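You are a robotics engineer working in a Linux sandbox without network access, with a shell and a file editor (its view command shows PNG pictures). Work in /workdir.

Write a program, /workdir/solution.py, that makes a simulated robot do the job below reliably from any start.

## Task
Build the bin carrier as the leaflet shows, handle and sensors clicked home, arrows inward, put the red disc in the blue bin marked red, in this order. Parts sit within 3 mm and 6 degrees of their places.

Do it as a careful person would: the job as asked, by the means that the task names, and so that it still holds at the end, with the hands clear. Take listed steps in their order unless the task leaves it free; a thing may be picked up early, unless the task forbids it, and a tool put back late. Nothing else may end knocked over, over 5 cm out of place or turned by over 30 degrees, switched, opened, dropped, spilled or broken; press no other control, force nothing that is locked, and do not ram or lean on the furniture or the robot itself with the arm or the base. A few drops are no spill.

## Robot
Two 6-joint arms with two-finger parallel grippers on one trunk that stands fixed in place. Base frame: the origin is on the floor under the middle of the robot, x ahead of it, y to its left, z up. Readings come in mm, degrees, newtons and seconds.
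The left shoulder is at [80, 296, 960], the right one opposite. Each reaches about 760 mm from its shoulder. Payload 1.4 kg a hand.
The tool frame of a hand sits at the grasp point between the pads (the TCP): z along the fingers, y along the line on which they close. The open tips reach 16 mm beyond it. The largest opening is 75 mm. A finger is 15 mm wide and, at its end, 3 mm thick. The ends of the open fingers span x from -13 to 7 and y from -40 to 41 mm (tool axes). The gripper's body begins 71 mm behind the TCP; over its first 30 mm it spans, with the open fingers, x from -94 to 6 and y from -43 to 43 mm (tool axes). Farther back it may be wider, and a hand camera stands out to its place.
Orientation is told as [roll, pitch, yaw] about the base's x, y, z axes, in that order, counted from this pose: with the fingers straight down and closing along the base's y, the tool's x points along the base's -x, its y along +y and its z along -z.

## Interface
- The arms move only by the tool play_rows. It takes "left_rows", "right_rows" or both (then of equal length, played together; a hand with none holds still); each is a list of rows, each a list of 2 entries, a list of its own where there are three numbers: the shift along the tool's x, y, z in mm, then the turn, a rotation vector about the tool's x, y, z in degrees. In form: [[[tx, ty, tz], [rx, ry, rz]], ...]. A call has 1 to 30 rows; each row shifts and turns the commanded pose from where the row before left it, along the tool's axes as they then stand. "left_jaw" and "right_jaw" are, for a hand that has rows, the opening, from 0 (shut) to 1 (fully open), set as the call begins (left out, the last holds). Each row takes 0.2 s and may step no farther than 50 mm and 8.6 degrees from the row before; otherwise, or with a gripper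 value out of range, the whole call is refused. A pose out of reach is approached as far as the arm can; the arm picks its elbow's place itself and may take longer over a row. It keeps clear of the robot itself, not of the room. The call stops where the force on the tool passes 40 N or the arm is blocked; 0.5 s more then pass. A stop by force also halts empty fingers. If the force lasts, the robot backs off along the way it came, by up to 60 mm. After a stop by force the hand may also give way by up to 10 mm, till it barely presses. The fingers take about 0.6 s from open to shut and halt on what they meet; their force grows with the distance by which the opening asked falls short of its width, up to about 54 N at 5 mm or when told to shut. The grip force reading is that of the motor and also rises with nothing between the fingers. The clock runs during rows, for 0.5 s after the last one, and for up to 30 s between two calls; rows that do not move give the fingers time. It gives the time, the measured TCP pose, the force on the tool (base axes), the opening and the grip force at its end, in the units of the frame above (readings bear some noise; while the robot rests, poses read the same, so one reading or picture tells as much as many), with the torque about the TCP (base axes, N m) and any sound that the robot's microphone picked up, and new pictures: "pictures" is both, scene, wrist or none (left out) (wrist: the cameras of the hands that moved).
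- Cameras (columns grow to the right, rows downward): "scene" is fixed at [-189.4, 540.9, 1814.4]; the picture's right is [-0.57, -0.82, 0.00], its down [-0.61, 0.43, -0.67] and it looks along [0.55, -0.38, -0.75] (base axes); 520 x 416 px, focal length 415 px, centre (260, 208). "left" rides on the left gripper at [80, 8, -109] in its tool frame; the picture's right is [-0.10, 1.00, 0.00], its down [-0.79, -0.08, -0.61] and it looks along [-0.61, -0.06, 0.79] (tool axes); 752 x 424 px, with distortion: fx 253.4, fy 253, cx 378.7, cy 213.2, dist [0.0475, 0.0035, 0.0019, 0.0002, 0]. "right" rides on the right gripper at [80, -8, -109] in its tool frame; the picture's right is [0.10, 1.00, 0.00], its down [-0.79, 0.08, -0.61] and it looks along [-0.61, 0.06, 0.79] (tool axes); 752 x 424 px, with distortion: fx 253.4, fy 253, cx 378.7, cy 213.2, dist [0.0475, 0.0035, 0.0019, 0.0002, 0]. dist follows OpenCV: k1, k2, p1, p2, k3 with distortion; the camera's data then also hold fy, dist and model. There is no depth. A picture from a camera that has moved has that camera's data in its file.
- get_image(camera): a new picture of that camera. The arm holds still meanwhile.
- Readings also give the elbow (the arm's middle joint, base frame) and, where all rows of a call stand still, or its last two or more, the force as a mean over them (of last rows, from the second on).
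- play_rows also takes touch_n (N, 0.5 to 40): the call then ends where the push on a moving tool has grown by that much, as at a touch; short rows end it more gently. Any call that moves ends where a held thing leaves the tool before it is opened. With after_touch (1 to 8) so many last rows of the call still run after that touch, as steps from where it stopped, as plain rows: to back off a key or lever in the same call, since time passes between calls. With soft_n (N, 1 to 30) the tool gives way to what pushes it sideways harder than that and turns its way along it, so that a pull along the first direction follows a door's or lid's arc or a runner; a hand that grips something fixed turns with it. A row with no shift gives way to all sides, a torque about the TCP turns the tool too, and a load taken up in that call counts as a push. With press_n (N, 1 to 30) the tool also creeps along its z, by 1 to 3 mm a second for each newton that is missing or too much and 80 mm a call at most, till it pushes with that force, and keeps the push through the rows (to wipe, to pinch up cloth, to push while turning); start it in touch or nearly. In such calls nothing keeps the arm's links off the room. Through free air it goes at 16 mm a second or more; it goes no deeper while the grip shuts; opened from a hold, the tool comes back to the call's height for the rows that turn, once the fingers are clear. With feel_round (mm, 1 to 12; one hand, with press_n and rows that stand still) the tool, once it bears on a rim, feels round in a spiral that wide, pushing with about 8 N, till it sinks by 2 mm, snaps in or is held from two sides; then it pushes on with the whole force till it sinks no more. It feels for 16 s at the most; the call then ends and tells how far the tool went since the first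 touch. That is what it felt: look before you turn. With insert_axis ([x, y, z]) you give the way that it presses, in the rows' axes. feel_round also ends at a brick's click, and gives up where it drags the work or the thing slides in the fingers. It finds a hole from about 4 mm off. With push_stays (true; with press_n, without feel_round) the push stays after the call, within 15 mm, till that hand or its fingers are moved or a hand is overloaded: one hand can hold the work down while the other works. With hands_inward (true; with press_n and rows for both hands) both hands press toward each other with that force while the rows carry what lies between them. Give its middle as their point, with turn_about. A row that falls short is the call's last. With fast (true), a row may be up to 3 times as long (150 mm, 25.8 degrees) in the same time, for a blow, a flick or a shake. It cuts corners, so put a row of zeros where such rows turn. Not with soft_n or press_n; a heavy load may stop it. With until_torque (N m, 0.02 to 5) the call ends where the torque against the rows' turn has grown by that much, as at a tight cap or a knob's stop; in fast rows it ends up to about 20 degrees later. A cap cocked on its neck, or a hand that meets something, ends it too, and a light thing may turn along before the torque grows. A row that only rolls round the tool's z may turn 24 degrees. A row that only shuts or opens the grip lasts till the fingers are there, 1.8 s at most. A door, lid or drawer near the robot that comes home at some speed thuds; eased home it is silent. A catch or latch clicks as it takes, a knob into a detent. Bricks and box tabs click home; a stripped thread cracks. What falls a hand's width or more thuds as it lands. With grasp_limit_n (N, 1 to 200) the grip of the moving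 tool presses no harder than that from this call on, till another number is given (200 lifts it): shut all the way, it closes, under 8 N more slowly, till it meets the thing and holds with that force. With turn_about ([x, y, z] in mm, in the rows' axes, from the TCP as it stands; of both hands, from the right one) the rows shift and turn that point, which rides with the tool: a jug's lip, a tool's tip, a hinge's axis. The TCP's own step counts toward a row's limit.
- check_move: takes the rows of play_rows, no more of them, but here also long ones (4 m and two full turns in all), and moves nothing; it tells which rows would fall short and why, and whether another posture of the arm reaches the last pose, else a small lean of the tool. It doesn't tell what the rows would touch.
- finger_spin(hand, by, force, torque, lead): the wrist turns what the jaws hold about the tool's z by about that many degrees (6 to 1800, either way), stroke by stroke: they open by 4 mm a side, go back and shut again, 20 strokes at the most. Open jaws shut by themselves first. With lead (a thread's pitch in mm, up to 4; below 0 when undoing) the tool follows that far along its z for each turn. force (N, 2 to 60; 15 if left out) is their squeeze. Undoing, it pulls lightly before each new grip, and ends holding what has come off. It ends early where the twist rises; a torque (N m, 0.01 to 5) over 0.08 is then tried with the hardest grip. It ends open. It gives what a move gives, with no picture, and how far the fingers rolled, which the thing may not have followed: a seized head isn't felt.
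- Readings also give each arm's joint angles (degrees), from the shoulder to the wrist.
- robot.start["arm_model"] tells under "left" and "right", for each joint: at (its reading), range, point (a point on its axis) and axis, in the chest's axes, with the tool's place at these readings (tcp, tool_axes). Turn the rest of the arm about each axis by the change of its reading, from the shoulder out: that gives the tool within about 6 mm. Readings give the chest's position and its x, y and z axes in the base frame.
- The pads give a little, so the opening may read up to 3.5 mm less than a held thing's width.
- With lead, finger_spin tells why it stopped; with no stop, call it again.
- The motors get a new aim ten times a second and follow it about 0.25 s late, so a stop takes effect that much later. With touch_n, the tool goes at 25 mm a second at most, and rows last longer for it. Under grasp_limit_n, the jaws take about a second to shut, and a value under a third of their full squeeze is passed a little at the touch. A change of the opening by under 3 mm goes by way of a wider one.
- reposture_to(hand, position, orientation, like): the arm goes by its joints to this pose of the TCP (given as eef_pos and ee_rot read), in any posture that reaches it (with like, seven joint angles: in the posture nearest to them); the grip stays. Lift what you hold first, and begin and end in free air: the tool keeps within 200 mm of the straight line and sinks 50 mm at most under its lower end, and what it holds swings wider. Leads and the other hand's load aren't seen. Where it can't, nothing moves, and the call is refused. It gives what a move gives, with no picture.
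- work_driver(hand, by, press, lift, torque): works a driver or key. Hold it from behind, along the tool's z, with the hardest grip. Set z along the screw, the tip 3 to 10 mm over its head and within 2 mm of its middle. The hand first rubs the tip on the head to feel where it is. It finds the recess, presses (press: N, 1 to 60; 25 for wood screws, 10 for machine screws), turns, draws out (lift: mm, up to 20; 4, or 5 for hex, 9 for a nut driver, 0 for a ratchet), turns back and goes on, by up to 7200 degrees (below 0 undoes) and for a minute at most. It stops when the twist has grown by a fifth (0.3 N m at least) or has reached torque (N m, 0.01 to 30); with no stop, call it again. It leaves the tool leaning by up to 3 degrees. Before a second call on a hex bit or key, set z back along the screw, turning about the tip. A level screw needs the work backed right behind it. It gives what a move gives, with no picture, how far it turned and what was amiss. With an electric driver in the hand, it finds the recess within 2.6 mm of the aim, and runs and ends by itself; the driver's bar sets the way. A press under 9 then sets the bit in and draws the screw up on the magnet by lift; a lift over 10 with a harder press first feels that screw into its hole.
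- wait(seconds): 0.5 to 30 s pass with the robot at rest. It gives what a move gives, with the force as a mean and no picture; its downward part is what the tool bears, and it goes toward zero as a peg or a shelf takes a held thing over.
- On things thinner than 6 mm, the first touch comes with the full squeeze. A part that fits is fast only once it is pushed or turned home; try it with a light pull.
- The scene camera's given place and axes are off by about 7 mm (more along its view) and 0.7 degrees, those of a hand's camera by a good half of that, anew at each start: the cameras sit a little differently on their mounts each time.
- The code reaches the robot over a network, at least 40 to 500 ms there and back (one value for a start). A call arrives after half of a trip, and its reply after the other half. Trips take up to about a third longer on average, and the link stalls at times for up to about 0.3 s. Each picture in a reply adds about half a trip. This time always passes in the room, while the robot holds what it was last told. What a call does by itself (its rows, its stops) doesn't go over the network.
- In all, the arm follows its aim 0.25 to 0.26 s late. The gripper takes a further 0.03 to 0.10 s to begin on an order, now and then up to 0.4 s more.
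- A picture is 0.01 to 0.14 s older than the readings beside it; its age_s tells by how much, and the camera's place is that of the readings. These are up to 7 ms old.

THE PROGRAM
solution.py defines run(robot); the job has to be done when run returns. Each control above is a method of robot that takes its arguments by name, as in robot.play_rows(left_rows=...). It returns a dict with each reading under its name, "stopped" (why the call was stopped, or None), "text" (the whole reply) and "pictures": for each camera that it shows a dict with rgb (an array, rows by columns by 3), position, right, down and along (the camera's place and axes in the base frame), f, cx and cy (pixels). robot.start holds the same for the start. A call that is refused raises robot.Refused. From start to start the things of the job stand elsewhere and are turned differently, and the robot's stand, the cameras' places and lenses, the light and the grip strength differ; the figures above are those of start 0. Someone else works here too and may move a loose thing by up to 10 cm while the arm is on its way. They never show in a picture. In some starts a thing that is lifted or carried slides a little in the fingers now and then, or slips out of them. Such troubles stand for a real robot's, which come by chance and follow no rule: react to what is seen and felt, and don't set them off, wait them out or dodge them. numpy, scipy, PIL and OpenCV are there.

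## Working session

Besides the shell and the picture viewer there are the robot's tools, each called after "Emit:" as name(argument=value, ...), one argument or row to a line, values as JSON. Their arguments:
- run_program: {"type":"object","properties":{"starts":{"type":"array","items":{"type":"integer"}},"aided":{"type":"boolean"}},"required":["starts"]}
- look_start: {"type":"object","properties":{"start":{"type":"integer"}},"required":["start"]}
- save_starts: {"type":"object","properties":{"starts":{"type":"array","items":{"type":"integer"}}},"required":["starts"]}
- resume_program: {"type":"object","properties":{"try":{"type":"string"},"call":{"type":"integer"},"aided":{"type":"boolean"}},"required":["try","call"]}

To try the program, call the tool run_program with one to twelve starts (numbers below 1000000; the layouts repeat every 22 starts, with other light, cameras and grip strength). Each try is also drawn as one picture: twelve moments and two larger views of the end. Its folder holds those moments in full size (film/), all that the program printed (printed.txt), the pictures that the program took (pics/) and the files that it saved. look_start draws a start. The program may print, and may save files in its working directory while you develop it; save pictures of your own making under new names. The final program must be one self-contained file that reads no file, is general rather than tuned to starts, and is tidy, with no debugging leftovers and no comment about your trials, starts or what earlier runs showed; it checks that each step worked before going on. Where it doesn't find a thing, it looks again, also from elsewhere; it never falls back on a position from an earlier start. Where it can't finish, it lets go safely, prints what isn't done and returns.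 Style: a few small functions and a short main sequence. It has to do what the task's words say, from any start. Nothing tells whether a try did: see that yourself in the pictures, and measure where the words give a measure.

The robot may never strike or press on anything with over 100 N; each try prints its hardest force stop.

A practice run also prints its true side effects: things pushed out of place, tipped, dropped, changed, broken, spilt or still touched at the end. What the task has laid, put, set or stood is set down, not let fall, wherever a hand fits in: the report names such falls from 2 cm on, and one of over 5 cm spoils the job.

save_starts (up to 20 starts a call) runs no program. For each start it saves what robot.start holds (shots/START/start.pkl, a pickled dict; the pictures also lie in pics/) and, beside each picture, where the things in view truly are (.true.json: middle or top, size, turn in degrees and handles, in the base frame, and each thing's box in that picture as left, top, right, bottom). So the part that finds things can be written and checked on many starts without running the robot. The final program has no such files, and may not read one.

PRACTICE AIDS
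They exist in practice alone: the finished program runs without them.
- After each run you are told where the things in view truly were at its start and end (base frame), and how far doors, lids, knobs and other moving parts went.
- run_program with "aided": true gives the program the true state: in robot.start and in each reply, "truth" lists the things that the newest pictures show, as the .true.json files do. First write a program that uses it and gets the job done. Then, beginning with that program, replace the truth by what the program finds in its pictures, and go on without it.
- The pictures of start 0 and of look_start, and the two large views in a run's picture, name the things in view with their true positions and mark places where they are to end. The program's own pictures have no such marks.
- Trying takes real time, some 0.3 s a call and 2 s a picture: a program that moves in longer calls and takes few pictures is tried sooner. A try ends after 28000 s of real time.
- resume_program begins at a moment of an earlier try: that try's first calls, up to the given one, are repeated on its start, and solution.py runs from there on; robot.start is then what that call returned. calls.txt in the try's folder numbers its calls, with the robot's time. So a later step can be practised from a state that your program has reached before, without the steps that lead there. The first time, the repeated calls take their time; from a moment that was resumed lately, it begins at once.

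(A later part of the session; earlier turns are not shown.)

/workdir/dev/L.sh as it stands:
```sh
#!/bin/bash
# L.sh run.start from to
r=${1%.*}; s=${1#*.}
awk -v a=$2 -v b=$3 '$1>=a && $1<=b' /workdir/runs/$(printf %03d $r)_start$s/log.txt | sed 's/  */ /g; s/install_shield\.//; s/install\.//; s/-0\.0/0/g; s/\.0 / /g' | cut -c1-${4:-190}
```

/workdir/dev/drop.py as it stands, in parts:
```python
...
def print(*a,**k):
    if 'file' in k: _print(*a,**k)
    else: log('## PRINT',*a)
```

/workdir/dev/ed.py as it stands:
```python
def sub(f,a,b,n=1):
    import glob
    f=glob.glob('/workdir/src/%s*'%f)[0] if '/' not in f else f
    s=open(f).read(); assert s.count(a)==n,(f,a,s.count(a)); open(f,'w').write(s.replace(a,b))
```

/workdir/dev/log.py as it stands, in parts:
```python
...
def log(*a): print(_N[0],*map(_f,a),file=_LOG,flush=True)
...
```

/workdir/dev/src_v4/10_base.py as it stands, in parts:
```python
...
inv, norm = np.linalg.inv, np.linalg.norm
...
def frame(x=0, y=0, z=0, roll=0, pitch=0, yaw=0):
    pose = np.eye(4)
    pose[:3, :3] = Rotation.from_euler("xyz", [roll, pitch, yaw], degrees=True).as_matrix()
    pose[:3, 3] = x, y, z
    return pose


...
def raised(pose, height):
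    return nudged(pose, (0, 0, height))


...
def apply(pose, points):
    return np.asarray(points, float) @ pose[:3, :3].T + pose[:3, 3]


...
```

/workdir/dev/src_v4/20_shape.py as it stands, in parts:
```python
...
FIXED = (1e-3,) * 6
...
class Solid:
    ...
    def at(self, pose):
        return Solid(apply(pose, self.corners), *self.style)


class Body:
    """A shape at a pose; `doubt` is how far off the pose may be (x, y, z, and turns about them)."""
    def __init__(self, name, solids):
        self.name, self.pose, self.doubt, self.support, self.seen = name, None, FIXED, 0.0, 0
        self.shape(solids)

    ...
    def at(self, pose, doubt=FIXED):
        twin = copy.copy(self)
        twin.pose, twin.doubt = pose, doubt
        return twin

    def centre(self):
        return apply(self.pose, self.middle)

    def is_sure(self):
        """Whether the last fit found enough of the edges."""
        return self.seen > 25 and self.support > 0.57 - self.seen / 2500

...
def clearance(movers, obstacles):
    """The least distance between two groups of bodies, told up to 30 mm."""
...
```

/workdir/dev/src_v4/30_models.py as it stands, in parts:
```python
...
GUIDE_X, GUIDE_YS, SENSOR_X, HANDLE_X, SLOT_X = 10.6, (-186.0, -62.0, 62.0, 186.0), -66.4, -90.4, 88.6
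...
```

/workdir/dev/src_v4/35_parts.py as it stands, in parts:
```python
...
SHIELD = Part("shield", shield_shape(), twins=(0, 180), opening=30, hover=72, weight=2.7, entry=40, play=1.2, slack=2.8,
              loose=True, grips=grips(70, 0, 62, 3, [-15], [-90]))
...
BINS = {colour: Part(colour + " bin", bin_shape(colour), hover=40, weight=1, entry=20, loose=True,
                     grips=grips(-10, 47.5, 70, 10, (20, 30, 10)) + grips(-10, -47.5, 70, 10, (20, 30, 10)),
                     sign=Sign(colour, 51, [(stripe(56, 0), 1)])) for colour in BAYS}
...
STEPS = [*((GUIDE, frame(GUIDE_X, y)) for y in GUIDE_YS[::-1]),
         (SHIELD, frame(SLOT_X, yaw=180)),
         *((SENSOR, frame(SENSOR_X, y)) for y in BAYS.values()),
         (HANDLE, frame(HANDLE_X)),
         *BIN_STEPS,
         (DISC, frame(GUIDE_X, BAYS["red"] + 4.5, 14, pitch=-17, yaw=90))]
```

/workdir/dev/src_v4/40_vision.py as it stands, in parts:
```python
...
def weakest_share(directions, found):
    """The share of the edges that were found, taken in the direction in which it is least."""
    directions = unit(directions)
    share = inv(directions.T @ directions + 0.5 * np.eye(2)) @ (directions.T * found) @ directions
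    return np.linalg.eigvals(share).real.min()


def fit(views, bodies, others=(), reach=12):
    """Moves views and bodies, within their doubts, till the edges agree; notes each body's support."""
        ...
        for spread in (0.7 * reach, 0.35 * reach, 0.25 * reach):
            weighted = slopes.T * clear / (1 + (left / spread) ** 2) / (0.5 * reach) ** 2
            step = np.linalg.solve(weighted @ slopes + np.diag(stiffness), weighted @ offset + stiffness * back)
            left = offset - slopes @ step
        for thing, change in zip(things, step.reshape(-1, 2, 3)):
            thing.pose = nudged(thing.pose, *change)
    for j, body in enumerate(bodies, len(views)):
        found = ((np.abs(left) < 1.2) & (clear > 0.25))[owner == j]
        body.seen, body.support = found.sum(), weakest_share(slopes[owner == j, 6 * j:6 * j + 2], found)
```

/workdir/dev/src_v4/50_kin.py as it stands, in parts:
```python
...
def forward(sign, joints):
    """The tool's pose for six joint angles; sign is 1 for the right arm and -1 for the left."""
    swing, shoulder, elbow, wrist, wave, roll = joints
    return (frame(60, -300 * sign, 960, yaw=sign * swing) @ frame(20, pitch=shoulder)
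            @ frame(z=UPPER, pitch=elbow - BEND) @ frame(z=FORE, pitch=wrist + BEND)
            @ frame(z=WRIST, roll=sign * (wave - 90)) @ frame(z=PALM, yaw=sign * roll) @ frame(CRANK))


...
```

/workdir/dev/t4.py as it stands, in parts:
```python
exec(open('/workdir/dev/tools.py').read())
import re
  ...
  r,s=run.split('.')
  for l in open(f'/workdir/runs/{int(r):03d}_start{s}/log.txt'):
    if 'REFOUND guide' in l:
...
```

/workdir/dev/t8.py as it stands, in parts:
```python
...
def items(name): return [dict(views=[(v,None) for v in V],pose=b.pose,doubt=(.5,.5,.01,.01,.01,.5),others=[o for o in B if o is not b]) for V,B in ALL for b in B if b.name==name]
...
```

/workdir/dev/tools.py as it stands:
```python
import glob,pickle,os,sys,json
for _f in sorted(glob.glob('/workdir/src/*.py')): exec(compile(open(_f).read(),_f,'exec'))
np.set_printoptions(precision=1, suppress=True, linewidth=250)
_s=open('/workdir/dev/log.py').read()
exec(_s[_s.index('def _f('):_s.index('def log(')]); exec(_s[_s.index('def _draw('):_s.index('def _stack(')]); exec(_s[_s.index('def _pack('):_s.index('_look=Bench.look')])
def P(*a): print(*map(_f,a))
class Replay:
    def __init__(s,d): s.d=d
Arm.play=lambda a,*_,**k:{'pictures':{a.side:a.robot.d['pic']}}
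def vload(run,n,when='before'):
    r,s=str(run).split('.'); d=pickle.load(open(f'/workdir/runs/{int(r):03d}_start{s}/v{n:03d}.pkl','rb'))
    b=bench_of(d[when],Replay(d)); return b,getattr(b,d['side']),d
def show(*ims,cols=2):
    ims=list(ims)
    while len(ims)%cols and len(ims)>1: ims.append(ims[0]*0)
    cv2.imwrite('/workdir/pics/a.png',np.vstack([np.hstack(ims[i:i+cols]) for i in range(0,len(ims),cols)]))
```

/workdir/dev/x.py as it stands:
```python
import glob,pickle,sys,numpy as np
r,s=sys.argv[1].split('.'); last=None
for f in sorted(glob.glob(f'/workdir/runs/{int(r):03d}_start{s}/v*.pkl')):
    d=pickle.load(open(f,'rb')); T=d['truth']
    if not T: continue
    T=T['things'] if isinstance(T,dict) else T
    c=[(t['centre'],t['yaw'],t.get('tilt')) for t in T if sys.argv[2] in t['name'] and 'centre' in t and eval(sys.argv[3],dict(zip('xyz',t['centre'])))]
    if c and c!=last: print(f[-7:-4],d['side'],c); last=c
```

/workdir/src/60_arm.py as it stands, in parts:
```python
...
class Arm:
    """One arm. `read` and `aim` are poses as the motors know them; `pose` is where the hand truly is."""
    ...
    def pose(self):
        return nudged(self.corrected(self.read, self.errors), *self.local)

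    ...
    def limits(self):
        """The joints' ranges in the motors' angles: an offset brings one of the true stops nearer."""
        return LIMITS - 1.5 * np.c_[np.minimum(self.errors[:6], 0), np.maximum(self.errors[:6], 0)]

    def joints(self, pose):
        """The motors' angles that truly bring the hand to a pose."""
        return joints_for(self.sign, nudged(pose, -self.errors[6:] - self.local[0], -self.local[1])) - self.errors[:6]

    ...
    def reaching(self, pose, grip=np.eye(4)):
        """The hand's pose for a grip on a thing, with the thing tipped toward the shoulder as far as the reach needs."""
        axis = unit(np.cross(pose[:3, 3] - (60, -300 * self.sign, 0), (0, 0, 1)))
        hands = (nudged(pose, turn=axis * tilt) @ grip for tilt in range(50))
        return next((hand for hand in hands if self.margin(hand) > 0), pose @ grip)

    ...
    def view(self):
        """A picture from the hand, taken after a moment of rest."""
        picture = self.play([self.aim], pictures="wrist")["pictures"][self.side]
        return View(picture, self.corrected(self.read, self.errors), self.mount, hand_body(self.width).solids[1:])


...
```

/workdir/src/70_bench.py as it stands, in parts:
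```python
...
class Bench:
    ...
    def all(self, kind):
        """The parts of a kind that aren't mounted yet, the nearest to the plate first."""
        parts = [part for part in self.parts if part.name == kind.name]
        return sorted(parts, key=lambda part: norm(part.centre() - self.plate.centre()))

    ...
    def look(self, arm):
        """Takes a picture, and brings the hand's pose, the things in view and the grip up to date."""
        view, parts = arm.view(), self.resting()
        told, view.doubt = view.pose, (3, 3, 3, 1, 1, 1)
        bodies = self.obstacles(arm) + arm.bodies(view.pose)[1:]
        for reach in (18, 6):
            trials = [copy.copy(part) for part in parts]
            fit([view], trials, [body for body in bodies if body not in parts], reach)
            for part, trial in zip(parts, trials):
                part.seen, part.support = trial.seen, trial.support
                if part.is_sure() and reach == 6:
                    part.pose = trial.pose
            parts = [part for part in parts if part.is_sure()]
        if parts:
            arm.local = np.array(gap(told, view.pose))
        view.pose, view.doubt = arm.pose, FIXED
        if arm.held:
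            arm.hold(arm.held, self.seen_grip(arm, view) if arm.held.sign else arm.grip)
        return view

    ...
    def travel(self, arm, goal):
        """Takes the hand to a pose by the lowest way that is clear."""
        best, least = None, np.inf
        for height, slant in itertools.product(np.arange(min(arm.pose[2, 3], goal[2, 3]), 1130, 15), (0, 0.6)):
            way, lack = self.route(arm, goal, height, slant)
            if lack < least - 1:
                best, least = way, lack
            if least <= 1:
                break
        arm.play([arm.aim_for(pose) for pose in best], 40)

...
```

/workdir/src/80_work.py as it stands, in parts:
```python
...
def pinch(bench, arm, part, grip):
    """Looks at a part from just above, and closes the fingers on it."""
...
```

```bash
cd /workdir && cat > dev/y.py <<'EOF'
exec(open('/workdir/dev/tools.py').read())
import re
for D in sorted(glob.glob('/workdir/runs/01[68]*')+glob.glob('/workdir/runs/021*')):
  run=D.split('/')[-1].replace('_start','.')
  for l in open(D+'/log.txt'):
    if 'FOUND shield' in l and (int(l.split()[0])<60 or '27' in run):
        n=int(l.split()[0]); b,arm,d=vload(run,n,'after'); view=arm.view(); view.pose=arm.pose
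        bins = [part for kind in BINS.values() for part in b.all(kind)]
        poses = [part.pose @ frame(117, aside) for part in bins for aside in (-137, 0, 137)]
        trials = [SHIELD.at(pose, (4, 6, .3, .1, .1, 1)) for pose in poses + [b.plate.pose @ dict(STEPS)[SHIELD]]]
        for trial, reach in itertools.product(trials, (8, 4)):
            fit([view], [trial], b.parts, reach)
        print(run,n,[round(p.pose[1,3]) for p in bins],*['%.0f:%.2f/%d'%(t.pose[1,3],t.support,t.seen) for t in sorted(trials,key=Body.score,reverse=True)[:6]])
EOF
python3 dev/y.py
```

```text
016.13 28 [562, 427, 292] 439:0.45/89 444:0.41/87 444:0.41/87 162:0.22/50 588:0.08/55 587:0.08/55
016.2 28 [562, 426, 290] 435:0.73/99 438:0.43/91 438:0.42/90 -22:0.34/36 154:0.22/51 297:0.14/59
016.3 30 [574, 438, 301] 443:0.61/98 443:0.57/98 443:0.55/97 -16:0.26/40 167:0.10/59 722:0.17/26
016.4 34 [563, 427, 291] 433:0.49/92 434:0.40/85 438:0.38/89 154:0.22/54 582:0.18/56 296:0.16/58
016.5 28 [574, 438, 301] 431:0.84/116 431:0.84/115 430:0.45/96 567:0.24/79 567:0.24/79 156:0.28/41
016.7 34 [568, 431, 294] 427:0.81/118 427:0.81/118 426:0.45/97 564:0.22/81 567:0.20/81 -25:0.42/35
018.10 34 [575, 438, 301] 433:0.75/102 433:0.75/102 433:0.74/101 573:0.20/72 573:0.19/69 151:0.24/36
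018.11 34 [564, 428, 291] 413:0.53/97 414:0.46/99 414:0.46/99 142:0.29/39 -26:0.34/26 695:0.20/42
018.15 34 [548, 412, 275] 412:0.47/95 413:0.47/94 413:0.47/94 133:0.30/70 277:0.09/50 277:0.09/50
018.16 34 [565, 428, 291] 428:0.50/98 430:0.50/94 429:0.48/93 569:0.31/84 569:0.31/84 147:0.23/74
018.17 28 [565, 429, 291] 432:0.48/96 432:0.48/95 432:0.48/95 557:0.23/83 558:0.22/84 704:0.20/47
018.18 34 [567, 430, 294] 432:0.67/93 430:0.46/85 431:0.42/80 573:0.12/48 574:0.12/48 158:0.12/43
018.19 34 [557, 421, 284] 408:0.42/94 408:0.42/91 408:0.41/90 542:0.16/51 687:0.16/47 134:0.23/29
018.8 34 [564, 427, 290] 431:0.70/96 430:0.69/95 430:0.43/84 148:0.21/58 580:0.10/54 711:0.12/27
021.19 34 [557, 420, 283] 407:0.45/90 407:0.44/91 407:0.44/90 541:0.14/52 687:0.16/39 542:0.11/49
021.23 34 [554, 417, 281] 408:0.47/93 408:0.47/93 409:0.44/90 546:0.23/72 547:0.23/71 128:0.20/34
021.27 28 [575, 438, 301] 431:0.84/112 431:0.84/112 431:0.84/112 566:0.27/88 565:0.26/88 711:0.14/52
021.27 187 [573, 436, 301] 555:0.43/93 426:0.39/79 426:0.39/78 426:0.39/77 562:0.31/94 709:0.20/50
021.30 28 [564, 428, 291] 429:0.44/94 429:0.44/93 429:0.44/93 149:0.21/62 566:0.10/51 568:0.10/51
021.35 27 [562, 427, 292] 439:0.50/92 440:0.48/90 441:0.42/85 591:0.35/59 592:0.34/58 172:0.05/50
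021.40 34 [568, 431, 294] 431:0.44/87 431:0.44/87 431:0.43/87 577:0.35/73 576:0.31/71 152:0.23/46
021.48 34 [563, 427, 291] 435:0.69/101 434:0.67/100 438:0.45/96 162:0.17/57 296:0.14/64 296:0.10/63
021.7 50 [568, 431, 294] 427:0.85/118 427:0.82/118 427:0.82/118 566:0.28/81 563:0.21/76 -24:0.39/35
```

```bash
cd /workdir && dev/L.sh 21.7 272 306 170; python3 dev/x.py 21.7 'bin guide' 'y>-250' | tail -2
```

```text
272 carry.park.travel l <270 328.5 999.6 0.2 -9.8 0> w 14.6 F [0.9 0.1 1.4]
273 pick.pinch.jaw r <270 -329 1000.6 -0.2 -9.9 0.1> w 46.4 F [-1.1 -0.2 -0.5]
274 pick.pinch.travel r <327.7 -493.3 913.1 -0.4 -20.1 -6.0> w 46.4 F [0 -0.3 0.6]
275 look r local [-5.8 3.5 -1.2 0.6 0 -0.5] pl:0.87/127 se:0.92/95 se:0.99/99 di:0.98/53 se:0.99/99 ha:0.90/120 po:0.51/24 sh:0.02/11
276 pinch.settle.move r <327.5 -492.8 902.6 -0.2 -20 -6.3> w 46.4 F [2.5 -2.8 0.9]
277 pinch.settle.move r <325.3 -494 900 -0.2 -20 -6.3> w 46.4 F [0.5 0.7 0.5]
278 pinch.settle.move r <326.8 -494.4 879.9 -0.3 -20.1 -6.2> w 46.4 F [-0.3 -0.1 1.5]
279 pinch.settle.move r <326.5 -494.6 879.2 -0.3 -20.1 -6.3> w 46.4 F [-2.2 1.9 0.0]
280 pick.pinch.jaw r <326.5 -494.5 877.9 -0.2 -20 -6.5> w 29.4 F [-0.6 0.3 -0.1]
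281 look r local [-5.5 3.1 -2.3 0.8 -0.5 -0.5] pl:0.73/73 se:0.89/76 se:0.96/85 di:0.93/39 se:0.86/92 ha:0.96/123 po:0.37/19
282 carry.pick.move r <327.3 -493.6 899.4 0.3 -20.2 -6.5> w 29.4 F [0.9 0 -1.1] off [-2.8 -601.6 16.8 0.2 0.3 -4.0]
283 look r local [-6.5 3.6 -2 0.7 -0.2 -0.7] pl:0.85/114 se:0.91/80 di:0.93/51 se:0.86/80 ha:0.90/121 po:0.59/26 off [-4.4 -600.8 17.4 0.6 0.4 -4.3] grip <-3.8 0.1 20.9 -
284 carry.insert.travel r <317.8 110.1 940.5 0 -20 -2.5> w 29.4 F [4.7 10.2 3.1] off [-12.4 2.4 57.9 0.4 0.2 -0.1]
285 carry.insert.travel r <330.1 109.5 921.3 -0.1 -20.2 -2.6> w 29.4 F [2.3 4.9 1.2] off [0 1.7 38.7 0.3 0 -0.2]
286 look r local [-4 0.4 -2.5 -0.6 -0.2 -0.5] pl:0.84/706 se:0.99/98 G:0.72/175 W:0.56/58 sh:0.77/48 off [2.3 -2 38.1 -1 -0.6 0.2] grip <-3.6 0.2 20.7 -0.3 -19.7 0.2>
287 insert.settle.move r <329.3 107.3 892.3 -1.2 -19.5 -2.0> w 29.4 F [1.5 1.4 0.2] off [-1.1 -0.9 9.8 -0.8 0.2 0.2]
288 look r local [-3.3 -0.4 -3 -0.6 -0.2 -0.5] pl:0.86/654 se:0.92/95 G:0.61/134 W:0.34/57 sh:0.80/43 off [-0.1 -1.8 10.2 -0.8 0.2 0] grip <-3.7 0.2 20.8 -0.2 -19.7 0.3>
289 insert.engage.dab r <330.6 108.9 887.1 -0.4 -19.8 -2.3> w 29.4 F [1.3 3.6 4.2] off [0.4 1 4.6 -0.1 -0.1 0.1]
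290 insert.engage.dab r <330.3 108.7 887.6 -0.1 -19.9 -2.5> w 29.4 F [0.9 1.4 3.4] off [0.1 0.9 5 0.1 -0.2 0]
291 insert.engage.dab r <330.3 107.1 888.4 -0.6 -19.6 -2.5> w 29.4 F [3.7 6 5.8] off [0.1 -0.9 5.8 -0.3 0.1 -0.2]
292 insert.engage.dab r <329.4 107.7 887.9 -0.3 -19.7 -2.4> w 29.4 F [1.7 3.4 4.7] off [-0.9 -0.2 5.3 0 0 0.0]
293 insert.engage.dab r <331 107.9 887.4 0 -19.8 -2.6> w 29.4 F [-0.7 -1.1 4.2] off [0.8 0.1 4.9 0.2 -0.1 -0.1]
294 insert.engage.dab r <329.9 107.3 888.4 -0.6 -19.5 -2.4> w 29.4 F [2.6 3.1 4.9] off [-0.5 -0.7 5.9 -0.3 0.2 -0.1]
295 insert.engage.move r <327.8 106.1 884.5 -1 -19.7 -1.9> w 29.4 F [-2.7 -3.9 13.4] off [-2.4 -2 1.9 -0.7 0.1 0.2]
296 insert.engage.move r <327.3 104.1 880.6 -1.8 -19.5 -1.8> w 29.4 F [-1 -2.3 22.5] off [-3 -4.3 -2 -1.5 0.2 0.1]
297 insert.settle.move r <328.7 108.7 896.9 -0.5 -19.5 -2.3> w 29.4 F [-3.4 -5.9 -2.2] off [-1.6 0.8 14.3 -0.2 0.2 0.1]
298 look r local [-2.9 -0.4 -2.8 -0.6 -0.2 -0.7] pl:0.87/663 se:0.95/94 G:0.63/140 W:0.42/63 sh:0.78/40 off [-0.7 0.7 14.7 0 -0.1 -0.2] grip <-3.8 0.1 20.9 -0.4 -19.5 0.4
299 insert.engage.dab r <329.7 108.2 888.5 -0.3 -19.7 -2.5> w 29.4 F [1.1 2.3 4.8] off [-0.3 0.3 5.9 0.1 -0.3 -0.2]
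300 insert.engage.dab r <328.7 109.2 888 -0.5 -19.6 -2.2> w 29.4 F [0.7 -0.2 3.8] off [-1.3 1.3 5.4 0 -0.1 0.0]
301 insert.engage.dab r <330.2 107.7 888.4 -0.6 -19.2 -2.2> w 29.4 F [-2.7 -4.5 0.3] off [-0.1 -0.2 5.7 -0.1 0.3 0.1]
302 insert.engage.move r <329.3 107 884.8 -1.3 -18.8 -1.8> w 29.4 F [-2.7 -2.9 12.8] off [-1.1 -1.2 2.2 -0.7 0.7 0.2]
303 !! stopped in row 6 (right hand): the force on the tool passed its limit at 40 N (the readings are from after the stop); the commanded pose is now the measured one ['
303 insert.engage.move r <331.4 108.6 881.4 -1.4 -20.1 -1.8> w 29.4 F [1.2 1.6 2.5] off [1.5 0.4 -1.2 -0.9 -0.5 0.2]
303 ## PRINT Trying again: stopped in row 6 (right hand): the force on the tool passed its limit at 40 N (the readings are from after the stop); the commanded pose is now
304 !! None ['heard: pop']
304 free_hands.travel r <307.8 -495.6 961.1 -1.3 -19.1 -5.7> w 29.4 F [0.1 2 -1.7] off [-22.5 -604 78.4 -0.7 0.5 -3.7]
305 free_hands.travel r <325.3 -498.7 933.9 -1.4 -19.8 -5.6> w 29.4 F [-1.2 0.2 0.8] off [-4.8 -607.2 51.3 -0.9 -0.3 -3.6]
306 free_hands.move r <325.3 -499.5 882.4 -1.4 -19.8 -5.7> w 29.4 F [0 -0.9 1.3] off [-4.7 -608 -0.2 -0.9 -0.3 -3.7]
311 right [([404.0, 169.0, 872.0], -89.0, 0), ([406.0, 45.0, 872.0], -89.0, 0), ([407.0, -79.0, 872.0], -89.0, 0), ([409.0, -203.0, 872.0], -89.0, 0)]
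609 right [([404.0, 169.0, 872.0], -89.0, 0), ([406.0, 45.0, 872.0], -90.0, 0), ([407.0, -79.0, 872.0], -89.0, 0), ([409.0, -203.0, 872.0], -89.0, 0)]
```

```bash
cd /workdir && grep '^303 !!' runs/021_start7/log.txt | tail -c 100; cat > dev/e.py <<'EOF'
exec(open('/workdir/dev/ed.py').read())
sub('40','''        body.seen, body.support = found.sum(), weakest_share(slopes[owner == j, 6 * j:6 * j + 2], found)
''','''        body.seen, body.missed = found.sum(), (~found).sum()
        body.support = weakest_share(slopes[owner == j, 6 * j:6 * j + 2], found)
''')
sub('20','''        self.name, self.pose, self.doubt, self.support, self.seen = name, None, FIXED, 0.0, 0
''','''        self.name, self.pose, self.doubt = name, None, FIXED
        self.support, self.seen, self.missed = 0.0, 0, 0
''')
sub('70','part.seen, part.support = trial.seen, trial.support','part.seen, part.missed, part.support = trial.seen, trial.missed, trial.support')
EOF
python3 dev/e.py; cat > dev/y.py <<'EOF'
exec(open('/workdir/dev/tools.py').read())
for D in sorted(glob.glob('/workdir/runs/%s*'%sys.argv[1])):
  run=D.split('/')[-1].replace('_start','.'); L=open(D+'/log.txt').read().split('\n'); out=[]; cnt=0
  for a,l in zip(L,L[1:]):
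    if '## PLAN' in a: target=a.split('[')[0].split()[7]
    if 'pick.pinch.travel' in a and ' look ' in l:
        n=int(l.split()[0]); b,arm,d=vload(run,n); b.look(arm)
        for p in b.parts[1:]:
            if getattr(p,'sign',0) and norm((p.centre()-arm.pose[:3,3])[:2])<p.radius+70:
                cnt+=1
                if not p.is_sure() and p.missed>p.seen and p.missed>25: out.append('%d(%s)%s:%.2f/%d/%d'%(n,target[:3],p.name[:3],p.support,p.seen,p.missed))
  print(run,cnt,*out,flush=True)
EOF
(python3 dev/y.py 018 > /tmp/a.txt &  python3 dev/y.py 021 > /tmp/b.txt; wait); cat /tmp/a.txt /tmp/b.txt
```

```text
 limit at 40 N (the readings are from after the stop); the commanded pose is now the measured one']
018.10 0
018.11 0
018.15 0
018.16 0
018.17 0
018.18 0
018.19 0
018.8 0
021.19 35 242(sen)sen:0.00/5/94
021.23 33
021.27 17 178(shi)gre:0.01/16/136
021.30 34
021.35 40 149(gui)gui:0.19/38/136
021.40 34 346(gre)whi:0.04/23/169 374(whi)red:0.02/18/199 374(whi)whi:0.07/25/252 379(whi)red:0.00/3/113 414(red)red:0.00/7/310
021.48 34
021.7 35 314(sen)sen:0.12/20/79
```

```bash
cd /workdir && python3 dev/x.py 21.7 'bin sensor' 'y<-250' | cut -c1-200 | head; dev/L.sh 21.7 307 460 150 | grep -E 'PLAN|engage.move|HOME|!!'; dev/L.sh 21.7 345 385 150
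```

```text
039 right [([347.0, -490.0, 865.0], -96.0, 0), ([393.0, -495.0, 865.0], -96.0, 0), ([438.0, -499.0, 865.0], -96.0, 0)]
281 right [([347.0, -491.0, 865.0], -96.0, 0), ([393.0, -495.0, 865.0], -96.0, 0), ([438.0, -499.0, 865.0], -96.0, 0)]
283 right [([346.0, -491.0, 888.0], -96.0, 1), ([393.0, -495.0, 865.0], -96.0, 0), ([438.0, -499.0, 865.0], -96.0, 0)]
286 right [([393.0, -495.0, 865.0], -96.0, 0), ([438.0, -499.0, 865.0], -96.0, 0)]
311 right [([342.0, -493.0, 865.0], -90.0, 0), ([393.0, -495.0, 865.0], -96.0, 0), ([438.0, -499.0, 865.0], -96.0, 0)]
325 right [([342.0, -493.0, 865.0], -90.0, 0), ([390.0, -496.0, 890.0], -96.0, 1), ([438.0, -499.0, 865.0], -96.0, 0)]
328 right [([342.0, -493.0, 865.0], -90.0, 0), ([438.0, -499.0, 865.0], -96.0, 0)]
353 right [([343.0, -493.0, 865.0], -90.0, 0), ([438.0, -499.0, 865.0], -96.0, 0)]
355 right [([338.0, -495.0, 891.0], -90.0, 1), ([438.0, -499.0, 865.0], -96.0, 0)]
357 right [([438.0, -499.0, 865.0], -96.0, 0)]
311 ## PLAN t=506 cpu=68 3 right sensor [<-5 0 21 0 -20 0.0> 30] <375.7 -499.4 855.5 0 0 -6.5> <333.9 107.5 861.8 0 0 -2.7>
338 !! None ['heard: snap']
338 insert.engage.move r <330.1 107.5 876.6 -1 -19.1 -2.0> w 29.4 F [-0.8 -1.8 14.8] off [-0.3 -0.5 -4.6 -0.6 0.1 -0.1]
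343 ## HOME True sensor [0.3 0.6 -0.1] <-66.1 124.6 -0.1 0 0 0.3> 0.93/101
343 ## PLAN t=559 cpu=73 3 right sensor [<-5 0 21 0 -10 0.0> 30] <325.6 -495.2 853.1 1 0.4 -0.8> <328.1 -16.3 861.8 0 0 -2.7>
365 insert.engage.move r <323.5 -18.2 886.7 -0.3 -9 -2.3> w 29.4 F [1.2 1.7 18.1] off [0.4 -2.5 2.2 -0.7 -0.2 0.1]
366 insert.engage.move r <322 -19.8 883.4 -0.9 -8.8 -2.1> w 29.4 F [-1.2 1.3 27.0] off [-1.1 -4.3 -1.2 -1.3 0 0.2]
375 insert.engage.move r <322.7 -17.4 886.9 -0.7 -9.2 -2.3> w 29.4 F [1.6 1.1 18.2] off [0.1 -1.6 2 -0.5 -0.4 0.2]
376 insert.engage.move r <321.4 -19.5 883.8 -1 -9.3 -2.2> w 29.4 F [-0.6 1.2 26.9] off [-1.2 -3.9 -1.1 -0.9 -0.4 0.3]
386 insert.engage.move r <322.3 -16.3 887.3 -0.2 -8.4 -2.6> w 29.4 F [0.6 1.7 18.1] off [-0.8 -0.4 2.5 -0.4 0.3 0.1]
387 insert.engage.move r <320.5 -18.2 884 -1 -8.6 -2.2> w 29.4 F [-2.8 -0.6 24.4] off [-2.5 -2.7 -0.8 -1.2 0.2 0.4]
397 insert.engage.move r <322 -17.7 887.1 -0.2 -8.7 -2.6> w 29.4 F [-2.5 -0.8 14.4] off [-1 -1.8 2.3 -0.4 0.1 0.1]
398 insert.engage.move r <321.1 -19.5 884.1 -0.7 -8.6 -2.4> w 29.4 F [0.7 1.7 26.5] off [-1.9 -3.9 -0.7 -0.9 0.2 0.2]
407 !! None ['heard: snap']
407 insert.engage.move r <324.2 -16.8 880.5 -0.2 -8.9 -2.9> w 29.4 F [0 2.2 16.4] off [1.3 -0.9 -4.3 -0.4 -0.1 -0.1]
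412 ## HOME True sensor [0 0.1 -0.1] <-66.4 0.1 -0.1 0 0 -0.4> 0.92/95
412 ## PLAN t=672 cpu=80 3 right sensor [<-5 0 21 0 -10 0.0> 30] <421.6 -503.1 855.1 0 0 -6.8> <322.3 -140.2 861.9 0 0 -2.7>
438 insert.engage.move r <315.7 -140.9 884.9 -1.3 -9.9 -2.0> w 29.4 F [-0.6 0.5 17.9] off [-0.3 -1.1 3 -0.2 -0.2 0.2]
439 insert.engage.move r <313.8 -142.7 882.5 -1.7 -9.6 -1.9> w 29.4 F [0.5 0 25.4] off [-2.2 -3.1 0.6 -0.6 0.1 0.1]
448 insert.engage.move r <315.3 -141 885.1 -1.4 -9.3 -2.0> w 29.4 F [0 0.5 16.3] off [-0.9 -1.2 3.2 -0.3 0.3 0.1]
449 insert.engage.move r <313.4 -142.5 882.4 -1.8 -9 -2.0> w 29.4 F [0.9 1.1 23.9] off [-2.9 -2.9 0.5 -0.7 0.6 0.0]
457 !! None ['heard: snap']
457 insert.engage.move r <317.1 -139.7 878.6 -1.6 -9.9 -2.0> w 29.4 F [2.3 0.1 13.4] off [1 -0.1 -3.2 -0.6 -0.2 0.1]
345 pick.pinch.travel r <317.4 -499.2 913 -0.6 -8.6 -0.8> w 46.4 F [2.1 -0.8 1.4]
346 look r local [-7.9 5.7 -0.2 0.6 0 -1.2] pl:0.82/256 se:0.92/100 di:0.87/29 ha:0.91/114 po:0.58/18 sh:0.56/23 se:0.99/104
347 pinch.settle.move r <316.2 -496.5 903.5 -1.1 -9.3 -1.2> w 46.4 F [-2.1 1.4 -0.4]
348 pinch.settle.move r <317.8 -495 900.4 -0.5 -9.3 -1.7> w 46.4 F [-0.5 0.2 -1.0]
349 pinch.settle.move r <315.7 -496.3 881.9 -1.1 -9.1 -1.4> w 46.4 F [3.1 -2.9 -0.1]
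350 pinch.settle.move r <316.3 -495.7 877.3 -0.4 -9.3 -1.6> w 46.4 F [-3.9 3.8 -1.8]
351 pinch.settle.move r <319.2 -493.9 877.1 -0.3 -9.8 -1.5> w 46.4 F [-2.3 1.6 0.1]
352 pick.pinch.jaw r <319.4 -493.8 877.3 0 -10 -1.7> w 29.4 F [-0.2 -1.6 0.9]
353 look r local [-8.4 5.6 -1.2 0.6 0 -1.3] pl:0.86/127 se:0.92/78 di:0.86/37 ha:0.90/121 po:0.36/17 se:0.24/32
354 carry.pick.move r <314.1 -495.5 902.6 -0.7 -8.6 -1.8> w 29.4 F [1.5 0.3 -1.6] off [-8.8 -479.4 19.5 -0.5 1.5 0.9]
355 look r local [-7.7 7.1 -0.6 0.6 0.2 -1.4] pl:0.89/152 se:0.94/85 di:0.83/44 ha:0.78/115 po:0.51/21 sh:0.00/9 se:0.97/90 off [-8.2 -478 20.8 -0.7 1
356 carry.insert.travel r <320.9 -18.3 916.3 -0.6 -9 -2.3> w 29.4 F [-0.1 0.5 1.0] off [-1.9 -2.6 34.1 -0.7 0.9 0.1]
357 look r local [2.8 5.1 -1.1 -0.3 -0.2 -2.6] pl:0.93/1037 G:0.00/26 sh:0.82/53 se:0.95/90 off [8.1 -5.3 32.3 -2 -1.3 -1.3] grip <-4.4 0.1 22.1 0.6 -
358 insert.settle.move r <322.2 -19.9 895.7 -0.8 -7.5 -2.5> w 29.4 F [-0.2 -0.5 0.2] off [-1.8 -4.4 11.7 -1.3 0.6 -0.3]
359 insert.settle.move r <321.7 -18.1 892.5 0 -7.4 -2.4> w 29.4 F [2.3 2.3 0.5] off [-2.3 -2.3 8.6 -0.6 0.7 -0.1]
360 look r local [3.6 4.7 -1.3 -0.5 -0.3 -2.7] pl:0.91/953 G:0.27/49 sh:0.60/43 se:0.95/90 off [-1.2 -2.6 7.5 -0.6 1.3 -0.2] grip <-5 0.1 22.8 0.4 -8.
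361 insert.engage.dab r <321 -19 889.4 0 -8.3 -2.5> w 29.4 F [2 2.5 5.5] off [-2.4 -3.1 4.8 -0.3 0.5 -0.1]
362 insert.engage.dab r <322.1 -17.7 889.5 -0.6 -8.4 -2.4> w 29.4 F [4.2 2.8 7.4] off [-1.2 -2.1 4.8 -0.9 0.4 -0.1]
363 insert.engage.dab r <321.9 -17.4 889.4 0.1 -8.6 -2.3> w 29.4 F [2.4 2.3 7.3] off [-1.3 -1.5 4.8 -0.3 0.2 0.1]
364 insert.engage.dab r <322.8 -16.4 889 0 -8.5 -2.4> w 29.4 F [0.3 0.8 6.5] off [-0.5 -0.5 4.4 -0.3 0.3 0]
365 insert.engage.move r <323.5 -18.2 886.7 -0.3 -9 -2.3> w 29.4 F [1.2 1.7 18.1] off [0.4 -2.5 2.2 -0.7 -0.2 0.1]
366 insert.engage.move r <322 -19.8 883.4 -0.9 -8.8 -2.1> w 29.4 F [-1.2 1.3 27.0] off [-1.1 -4.3 -1.2 -1.3 0 0.2]
367 insert.settle.move r <320.6 -21.1 893.3 -1.1 -7.9 -2.3> w 29.4 F [-1.8 -2.5 -0.6] off [-3 -5.7 8.6 -1.4 1 0]
368 insert.settle.move r <320.9 -18.1 895.7 -0.4 -8.1 -2.2> w 29.4 F [4 3.4 0.7] off [-2.5 -2.3 11.1 -0.7 0.7 0.1]
369 look r local [2.7 5.7 -1.1 -0.4 -0.2 -2.6] pl:0.91/937 G:0.29/55 sh:0.51/36 se:0.97/91 off [-2.4 -1.7 10.2 -0.1 0.9 0.4] grip <-5.3 0.1 23.1 -0.1 
370 insert.engage.dab r <320.4 -18.6 889.3 -0.9 -8.1 -2.5> w 29.4 F [1.3 0.5 5.8] off [-2.6 -2.9 4.3 -0.7 0.7 -0.1]
371 insert.engage.dab r <321.2 -17.5 889.7 -0.6 -8.3 -2.6> w 29.4 F [3.1 2.7 6.5] off [-1.7 -1.7 4.7 -0.5 0.5 -0.1]
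372 insert.engage.dab r <321.3 -17.3 889.6 -0.5 -8.4 -2.7> w 29.4 F [1.8 0.7 5.9] off [-1.6 -1.5 4.6 -0.4 0.4 -0.2]
373 insert.engage.dab r <321.4 -17.6 889.5 -0.2 -8.8 -2.5> w 29.4 F [1.2 1 5.4] off [-1.3 -1.6 4.6 0 0 0.0]
374 insert.engage.dab r <322.8 -16.8 889.2 -0.1 -8.9 -2.6> w 29.4 F [-0.4 -0.2 4.2] off [0.1 -0.8 4.3 0.1 -0.1 0]
375 insert.engage.move r <322.7 -17.4 886.9 -0.7 -9.2 -2.3> w 29.4 F [1.6 1.1 18.2] off [0.1 -1.6 2 -0.5 -0.4 0.2]
376 insert.engage.move r <321.4 -19.5 883.8 -1 -9.3 -2.2> w 29.4 F [-0.6 1.2 26.9] off [-1.2 -3.9 -1.1 -0.9 -0.4 0.3]
377 insert.settle.move r <317.6 -19.6 896.2 -1.2 -8.1 -2.4> w 29.4 F [-2.8 -3.3 -0.9] off [-5.5 -4.1 11.2 -1 0.8 0.0]
378 insert.settle.move r <321.9 -16.3 896.8 -0.9 -8.4 -2.5> w 29.4 F [-1.6 -1.6 -1.6] off [-1.1 -0.6 11.8 -0.8 0.4 0]
379 look r local [2.9 5.7 -0.9 -0.4 -0.2 -2.6] pl:0.91/965 G:0.28/53 sh:0.61/45 se:0.95/89 off [-1 -0.7 12.3 -1.1 0.2 0.1] grip <-5.2 0.1 22.9 0.2 -8.
380 insert.engage.dab r <319.6 -18.1 889.5 -1 -8.1 -2.5> w 29.4 F [1.7 1.3 9.4] off [-3.6 -2.6 4.7 -1.1 0.6 0.0]
381 insert.engage.dab r <321.4 -16.3 889.6 -0.1 -8.6 -2.8> w 29.4 F [-0.7 0.9 5.4] off [-1.5 -0.4 4.9 -0.3 0.1 -0.1]
382 insert.engage.dab r <322.2 -16.2 889.9 -0.3 -8.2 -2.8> w 29.4 F [2.1 2.6 7.2] off [-1 -0.4 5.1 -0.4 0.5 -0.1]
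383 insert.engage.dab r <321.8 -16.4 889.8 0.1 -8.7 -2.8> w 29.4 F [1.8 0.4 5.9] off [-1.1 -0.5 5 -0.1 0 0]
384 insert.engage.dab r <322.1 -15.8 889.7 0 -8.3 -2.8> w 29.4 F [2 2.3 8.1] off [-1 0.1 4.9 -0.1 0.4 -0.1]
385 insert.engage.dab r <322.7 -15.4 889.6 0 -8.3 -2.8> w 29.4 F [1.1 1.9 7.2] off [-0.4 0.5 4.8 -0.1 0.4 -0.1]
```

```bash
cd /workdir && python3 - <<'EOF'
import glob,re
for D in sorted(glob.glob('runs/01[68]*')+glob.glob('runs/021*')):
    L=open(D+'/log.txt').read().split('\n'); out=[]; k=0; kind=''
    for a,l in zip(L,L[1:]):
        if '## PLAN' in l: kind=l.split('[')[0].split()[7]; 
        if kind in('sensor','handle'):
            if '## PLAN' in l: out.append('|'+kind[0])
            if 'engage.move' in l:
                F=re.search(r'F \[(\S+) (\S+) (\S+)\]',l); out.append('%.0f%s'%(float(F[3]),'*' if 'snap' in a else ''))
            elif 'snap' in a: out.append('dab*')
    print(D[5:],*out)
EOF
```

```text
016_start13 |s 14 24 12* |s 17 25 17* |s 13* |h 13 22*
016_start2 |s 14* |s 12* |s 13* |h 14 20*
016_start3 |s 13* |s |s 14* |s 13* |h 15 22*
016_start4 |s 14* |s 13* |s 14* |h 12 22*
016_start5 |s 12* |s 14* |s 14* |h 13 21*
016_start7
018_start10 |s 14* |s 12* |s 12* |h 14 21*
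018_start11 |s 13* |s 11* |s 16 23 13 20* |h 12 19*
018_start15 |s 15* |s 14* |s 17 26 17 24 13* |h 12 21*
018_start16 |s 14* |s 12* |s 14* |h 14 20*
018_start17 |s 15* |s 16 22* |s 13* |h 12 19*
018_start18 |s 15* |s 12* |s |s 9* |h 12 21*
018_start19
018_start8
021_start19 |s |s 14* |s 12* |s 16 23 16 23 16 21* |h 13 19*
021_start23 |s 11* |s 14 23 12* |s 10 19* |h 13 18*
021_start27
021_start30 |s 12* |s 13* |s 14* |h 14 21*
021_start35 |s 16* |s 14* |s 14* |h 13 22*
021_start40 |s 15 22* |s 13* |s 11* |h 16 22*
021_start48 |s 14* |s 13* |s 10* |h 11 19*
021_start7 |s 13 22 13 2* |s 15* |s 18 27 18 27 18 24 14 26 16* |s 18 25 16 24 13* |h 13 21*
```

```bash
cd /workdir && grep '^303 !!' runs/021_start7/log.txt | cut -c150-230; cat > dev/y.py <<'EOF'
exec(open('/workdir/dev/tools.py').read())
def path(b,arm,goals):
    poses=[]
    def play(a,aims,step=30,**k):
        for aim in aims:
            a.read=aim; poses.append(a.pose)
        a.held.pose=a.pose@inv(a.grip)
    Arm.play=play; Arm.aim_for=lambda s,pose,push=0: forward(s.sign,np.clip(s.joints(pose),*s.limits.T))
    for g in goals: b.travel(arm,arm.reaching(g,arm.grip))
    return poses
def rate(b,arm,poses):
    out=[]
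    for drop,turn in ((0,0),(18,5),(15,15)):
        sh=[]
        for p in poses:
            s=p@frame(pitch=-turn)@inv(arm.grip)@frame(z=-drop)
            sh.append(arm.held.at(s))
        bins=[p for p in b.parts if 'bin' in p.name]
        far=np.array([apply(s.pose,(0,170,0)) for s in sh]); k=far[:,2].argmin()
        out.append('bins %.0f plate %.0f low %s |'%(clearance(sh,bins),clearance(sh,[b.plate]),far[k].round()))
    return out+['minx %.0f'%far[:,0].min(),len(poses)]
for run,n in (('21.40',216),('21.48',None),('21.19',None),('21.7',None),('21.35',None)):
    if n is None:
        r,s=run.split('.'); n=int(next(l for l in open(f'/workdir/runs/0{r}_start{s}/log.txt') if 'lift_shield.travel' in l).split()[0])-1
    for name,ways in eval(sys.argv[1]).items():
        b,arm,d=vload(run,n,'after'); seat=b.plate.pose@frame(SLOT_X,yaw=180)
        poses=path(b,arm,ways(arm.held.pose)+[raised(seat,70)])
        print(run,name,*rate(b,arm,poses))
        if len(sys.argv)>2 and run=='21.40':
            for p in poses[::2]: P('    ',p@inv(arm.grip),p[:3,3])
EOF
python3 dev/y.py "dict(old=lambda p:[frame(430,330,965)],a=lambda p:[frame(470,120,1010,pitch=-35)],b=lambda p:[raised(p,55),frame(450,100,1010,pitch=-30)],c=lambda p:[raised(p,55),frame(450,160,1010,pitch=-30)])"
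```

```text
w the measured one ['heard: snap', 'stopped in row 6 (right hand): the force on t
21.40 old bins 27 plate 30 low [180. 184. 885.] | bins -2 plate -4 low [203. 182. 853.] | bins -3 plate 3 low [236. 180. 828.] | minx 236 62
21.40 a bins 12 plate 5 low [287.  46. 866.] | bins -2 plate -4 low [321.  42. 844.] | bins -1 plate -9 low [360.  38. 833.] | minx 358 62
21.40 b bins 18 plate 11 low [276.  41. 867.] | bins 5 plate -4 low [309.  36. 846.] | bins 4 plate -7 low [349.  30. 835.] | minx 346 65
21.40 c bins 29 plate 24 low [267.  76. 876.] | bins 5 plate -4 low [299.  71. 853.] | bins -1 plate -9 low [338.  65. 841.] | minx 336 66
21.48 old bins 27 plate 29 low [185. 202. 891.] | bins -3 plate -3 low [209. 199. 860.] | bins -4 plate 4 low [243. 194. 837.] | minx 241 63
21.48 a bins 30 plate 29 low [234.  98. 879.] | bins 9 plate -3 low [265.  95. 855.] | bins 0 plate -5 low [297.  72. 841.] | minx 284 63
21.48 b bins 30 plate 29 low [227.  92. 881.] | bins 14 plate -3 low [258.  88. 857.] | bins 8 plate -6 low [290.  65. 842.] | minx 275 65
21.48 c bins 30 plate 29 low [211. 118. 888.] | bins 23 plate -3 low [240. 114. 862.] | bins 3 plate -0 low [278. 108. 846.] | minx 264 66
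21.19 old bins 23 plate 29 low [185. 180. 885.] | bins -4 plate -3 low [209. 178. 854.] | bins -4 plate 3 low [242. 175. 829.] | minx 241 61
21.19 a bins 23 plate 29 low [233.  97. 880.] | bins -1 plate -3 low [263.  93. 856.] | bins -4 plate -3 low [295.  70. 841.] | minx 281 63
21.19 b bins 24 plate 29 low [227.  91. 880.] | bins 1 plate -3 low [258.  86. 856.] | bins 7 plate -7 low [290.  63. 842.] | minx 274 66
21.19 c bins 30 plate 29 low [214. 125. 888.] | bins 14 plate -3 low [238. 100. 862.] | bins -4 plate -1 low [275.  95. 846.] | minx 263 66
21.7 old bins 28 plate 27 low [186. 202. 888.] | bins -1 plate -3 low [210. 198. 857.] | bins -3 plate 4 low [243. 173. 834.] | minx 242 64
21.7 a bins 22 plate 27 low [233.  95. 868.] | bins -0 plate -3 low [263.  93. 843.] | bins -4 plate -8 low [302.  88. 827.] | minx 284 60
21.7 b bins 27 plate 27 low [226.  91. 870.] | bins 3 plate -3 low [256.  87. 845.] | bins 6 plate -4 low [288.  63. 829.] | minx 276 64
21.7 c bins 30 plate 27 low [214. 123. 878.] | bins 13 plate -3 low [243. 119. 851.] | bins -3 plate -1 low [275.  95. 834.] | minx 265 64
21.35 old bins 27 plate 29 low [180. 203. 892.] | bins -4 plate -3 low [204. 199. 860.] | bins -4 plate 3 low [236. 175. 836.] | minx 235 62
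21.35 a bins 30 plate 29 low [232. 101. 878.] | bins 7 plate -3 low [263.  98. 853.] | bins -3 plate -3 low [295.  75. 838.] | minx 281 63
21.35 b bins 30 plate 29 low [227.  94. 877.] | bins 9 plate -3 low [258.  90. 853.] | bins 6 plate -7 low [290.  66. 839.] | minx 274 65
21.35 c bins 30 plate 29 low [208. 120. 887.] | bins 23 plate -3 low [238. 116. 861.] | bins 2 plate -0 low [276. 111. 844.] | minx 261 65
```

```bash
cd /workdir && sed -i 's/goal\[2, 3\]), 1130, 15)/goal[2, 3]), 1190, 15)/' src/70_bench.py; python3 dev/y.py "dict(a=lambda p:[raised(p,80),frame(440,330,1070),frame(420,20,1070,yaw=180)],b=lambda p:[raised(p,80),frame(440,330,1100),frame(420,20,1100,yaw=180)],c=lambda p:[raised(p,80),frame(440,250,1100),frame(400,-20,1100,yaw=180)],d=lambda p:[raised(p,80),frame(440,250,1120),frame(400,-20,1120,yaw=180)])"; python3 dev/y.py "dict(c=lambda p:[raised(p,80),frame(440,250,1100),frame(400,-20,1100,yaw=180)])" 1 | head -50
```

```text
21.40 a bins 30 plate 30 low [202. 201. 899.] | bins 26 plate -4 low [229. 199. 870.] | bins 9 plate 3 low [265. 197. 850.] | minx 261 67
21.40 b bins 30 plate 30 low [218. 221. 906.] | bins 30 plate -4 low [243. 195. 880.] | bins 11 plate 3 low [ 481. -153.  857.] | minx 276 67
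21.40 c bins 30 plate 30 low [282. 130. 902.] | bins 9 plate -4 low [315. 124. 880.] | bins -3 plate -6 low [ 481. -153.  857.] | minx 351 69
21.40 d bins 30 plate 30 low [288. 129. 910.] | bins 12 plate -4 low [321. 123. 889.] | bins -1 plate 1 low [ 481. -153.  857.] | minx 357 69
21.48 a bins 30 plate 29 low [206. 211. 901.] | bins 22 plate -3 low [234. 209. 872.] | bins 2 plate 4 low [270. 205. 853.] | minx 264 68
21.48 b bins 30 plate 29 low [219. 208. 908.] | bins 27 plate -3 low [248. 205. 882.] | bins 5 plate 4 low [ 483. -159.  859.] | minx 279 69
21.48 c bins 30 plate 29 low [219. 173. 909.] | bins 23 plate -3 low [249. 167. 884.] | bins 3 plate 4 low [ 483. -159.  859.] | minx 267 69
21.48 d bins 30 plate 29 low [229. 169. 915.] | bins 25 plate -3 low [261. 163. 891.] | bins 10 plate 4 low [ 483. -159.  859.] | minx 277 70
21.19 a bins 30 plate 29 low [205. 210. 901.] | bins 26 plate -3 low [232. 208. 873.] | bins 6 plate 3 low [268. 204. 853.] | minx 263 69
21.19 b bins 30 plate 29 low [217. 208. 911.] | bins 30 plate -3 low [246. 205. 885.] | bins 10 plate 3 low [ 484. -162.  859.] | minx 276 69
21.19 c bins 30 plate 29 low [220. 172. 908.] | bins 21 plate -3 low [250. 166. 883.] | bins 2 plate 3 low [ 484. -162.  859.] | minx 267 69
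21.19 d bins 30 plate 29 low [228. 168. 916.] | bins 24 plate -3 low [259. 162. 892.] | bins 7 plate 3 low [ 484. -162.  859.] | minx 276 70
21.7 a bins 30 plate 27 low [204. 211. 900.] | bins 29 plate -3 low [232. 208. 871.] | bins 8 plate 4 low [268. 204. 851.] | minx 263 69
21.7 b bins 30 plate 27 low [220. 220. 905.] | bins 30 plate -3 low [246. 194. 879.] | bins 10 plate 4 low [ 478. -167.  860.] | minx 279 69
21.7 c bins 30 plate 27 low [281. 114. 902.] | bins 13 plate -3 low [313. 109. 880.] | bins -1 plate -4 low [ 478. -167.  860.] | minx 352 66
21.7 d bins 30 plate 27 low [286. 113. 910.] | bins 16 plate -3 low [319. 108. 889.] | bins -3 plate 3 low [ 478. -167.  860.] | minx 358 66
21.35 a bins 30 plate 29 low [204. 211. 899.] | bins 19 plate -3 low [231. 209. 870.] | bins 1 plate 3 low [267. 205. 850.] | minx 261 68
21.35 b bins 30 plate 29 low [218. 221. 909.] | bins 25 plate -3 low [243. 196. 882.] | bins 4 plate 3 low [ 485. -159.  858.] | minx 275 68
21.35 c bins 30 plate 29 low [217. 173. 908.] | bins 20 plate -3 low [247. 167. 882.] | bins -1 plate 3 low [ 485. -159.  858.] | minx 265 69
21.35 d bins 30 plate 29 low [228. 169. 913.] | bins 22 plate -3 low [259. 163. 889.] | bins 4 plate 3 low [ 485. -159.  858.] | minx 275 69
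21.40 c bins 30 plate 30 low [282. 130. 902.] | bins 9 plate -4 low [315. 124. 880.] | bins -3 plate -6 low [ 481. -153.  857.] | minx 351 69
     <548.4 437.1 960.2 1.7 -12.2 4.2> [542.0 361.6 1015.1]
     <548.4 437.1 1040.2 3.8 -22.0 3.6> [533.3 359.1 1089.7]
     <548.4 437.1 1040.2 3.8 -22.0 3.6> [533.3 359.1 1089.7]
     <532.6 385.6 1058.0 2.8 -25.3 2.7> [512.8 308.7 1107.4]
     <511.0 339.4 1073.2 1.2 -28.7 2.0> [486.4 264.1 1123.0]
     <484.8 299.0 1085.9 -1.0 -32.0 1.6> [455.4 225.9 1136.4]
     <455.5 264.8 1096.0 -3.9 -35.1 1.7> [421.1 194.7 1147.6]
     <440.0 250.0 1100.0 -5.6 -36.6 1.9> [403.3 181.7 1152.3]
     <436.5 246.1 1093.2 -9.7 -36.7 7.3> [403.1 179.0 1149.2]
     <429.6 236.5 1080.0 -17.5 -35.7 18.1> [402.7 172.8 1143.0]
     <422.9 224.6 1067.4 -24.7 -33.5 28.5> [402.5 165.6 1137.2]
     <416.8 210.5 1056.0 -30.8 -30.1 38.1> [402.5 157.5 1131.7]
     <411.4 194.3 1045.8 -35.9 -25.8 46.8> [402.8 148.5 1126.9]
     <406.8 176.5 1037.2 -39.7 -20.9 54.8> [403.5 138.8 1122.8]
     <403.3 157.1 1030.4 -42.5 -15.5 62.2> [404.6 128.4 1119.4]
     <400.9 136.6 1025.5 -44.2 -9.8 69.1> [406.3 117.6 1116.9]
     <399.9 115.4 1022.6 -45.0 -4.0 75.7> [408.5 106.6 1115.4]
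     <400.3 93.8 1021.8 -44.8 1.9 82.3> [411.4 95.3 1114.7]
     <402.1 72.2 1023.1 -43.7 7.6 88.9> [414.9 84.2 1115.0]
     <405.5 50.9 1026.3 -41.8 13.1 95.8> [419.0 73.3 1116.1]
     <410.5 30.4 1031.4 -38.8 18.1 103.2> [423.9 62.7 1118.2]
     <416.9 10.9 1038.2 -34.9 22.7 111.0> [429.4 52.7 1120.9]
     <424.9 -7.1 1046.4 -30.0 26.4 119.5> [435.5 43.5 1124.4]
     <434.2 -23.5 1055.8 -24.2 29.3 128.6> [442.2 35.0 1128.4]
     <444.9 -38.0 1066.1 -17.7 31.1 138.2> [449.5 27.5 1132.8]
     <456.7 -50.4 1077.0 -10.8 31.6 148.1> [457.2 21.0 1137.5]
     <469.4 -60.7 1088.2 -3.9 30.9 157.9> [465.3 15.5 1142.3]
     <483.0 -68.7 1099.3 2.8 29.0 167.3> [473.8 11.2 1147.1]
     <497.3 -74.4 1110.0 8.8 26.0 176.1> [482.5 7.9 1151.8]
     <504.6 -76.5 1115.2 11.5 24.1 -179.8> [486.9 6.7 1154.1]
     <506.9 -70.2 1090.9 9.7 21.2 179.8> [490.8 11.8 1133.0]
     <507.1 -55.6 1043.2 6.5 15.3 179.3> [494.9 23.9 1091.0]
     <501.4 -38.7 996.9 3.7 9.3 179.3> [493.7 38.2 1049.6]
     <489.7 -20.2 952.9 1.2 3.1 179.5> [487.3 54.1 1009.6]
     <481.7 -10.5 932.0 0.0 -0.0 179.8> [482.0 62.6 990.3]
21.48 c bins 30 plate 29 low [219. 173. 909.] | bins 23 plate -3 low [249. 167. 884.] | bins 3 plate 4 low [ 483. -159.  859.] | minx 267 69
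21.19 c bins 30 plate 29 low [220. 172. 908.] | bins 21 plate -3 low [250. 166. 883.] | bins 2 plate 3 low [ 484. -162.  859.] | minx 267 69
21.7 c bins 30 plate 27 low [281. 114. 902.] | bins 13 plate -3 low [313. 109. 880.] | bins -1 plate -4 low [ 478. -167.  860.] | minx 352 66
21.35 c bins 30 plate 29 low [217. 173. 908.] | bins 20 plate -3 low [247. 167. 882.] | bins -1 plate 3 low [ 485. -159.  858.] | minx 265 69
```

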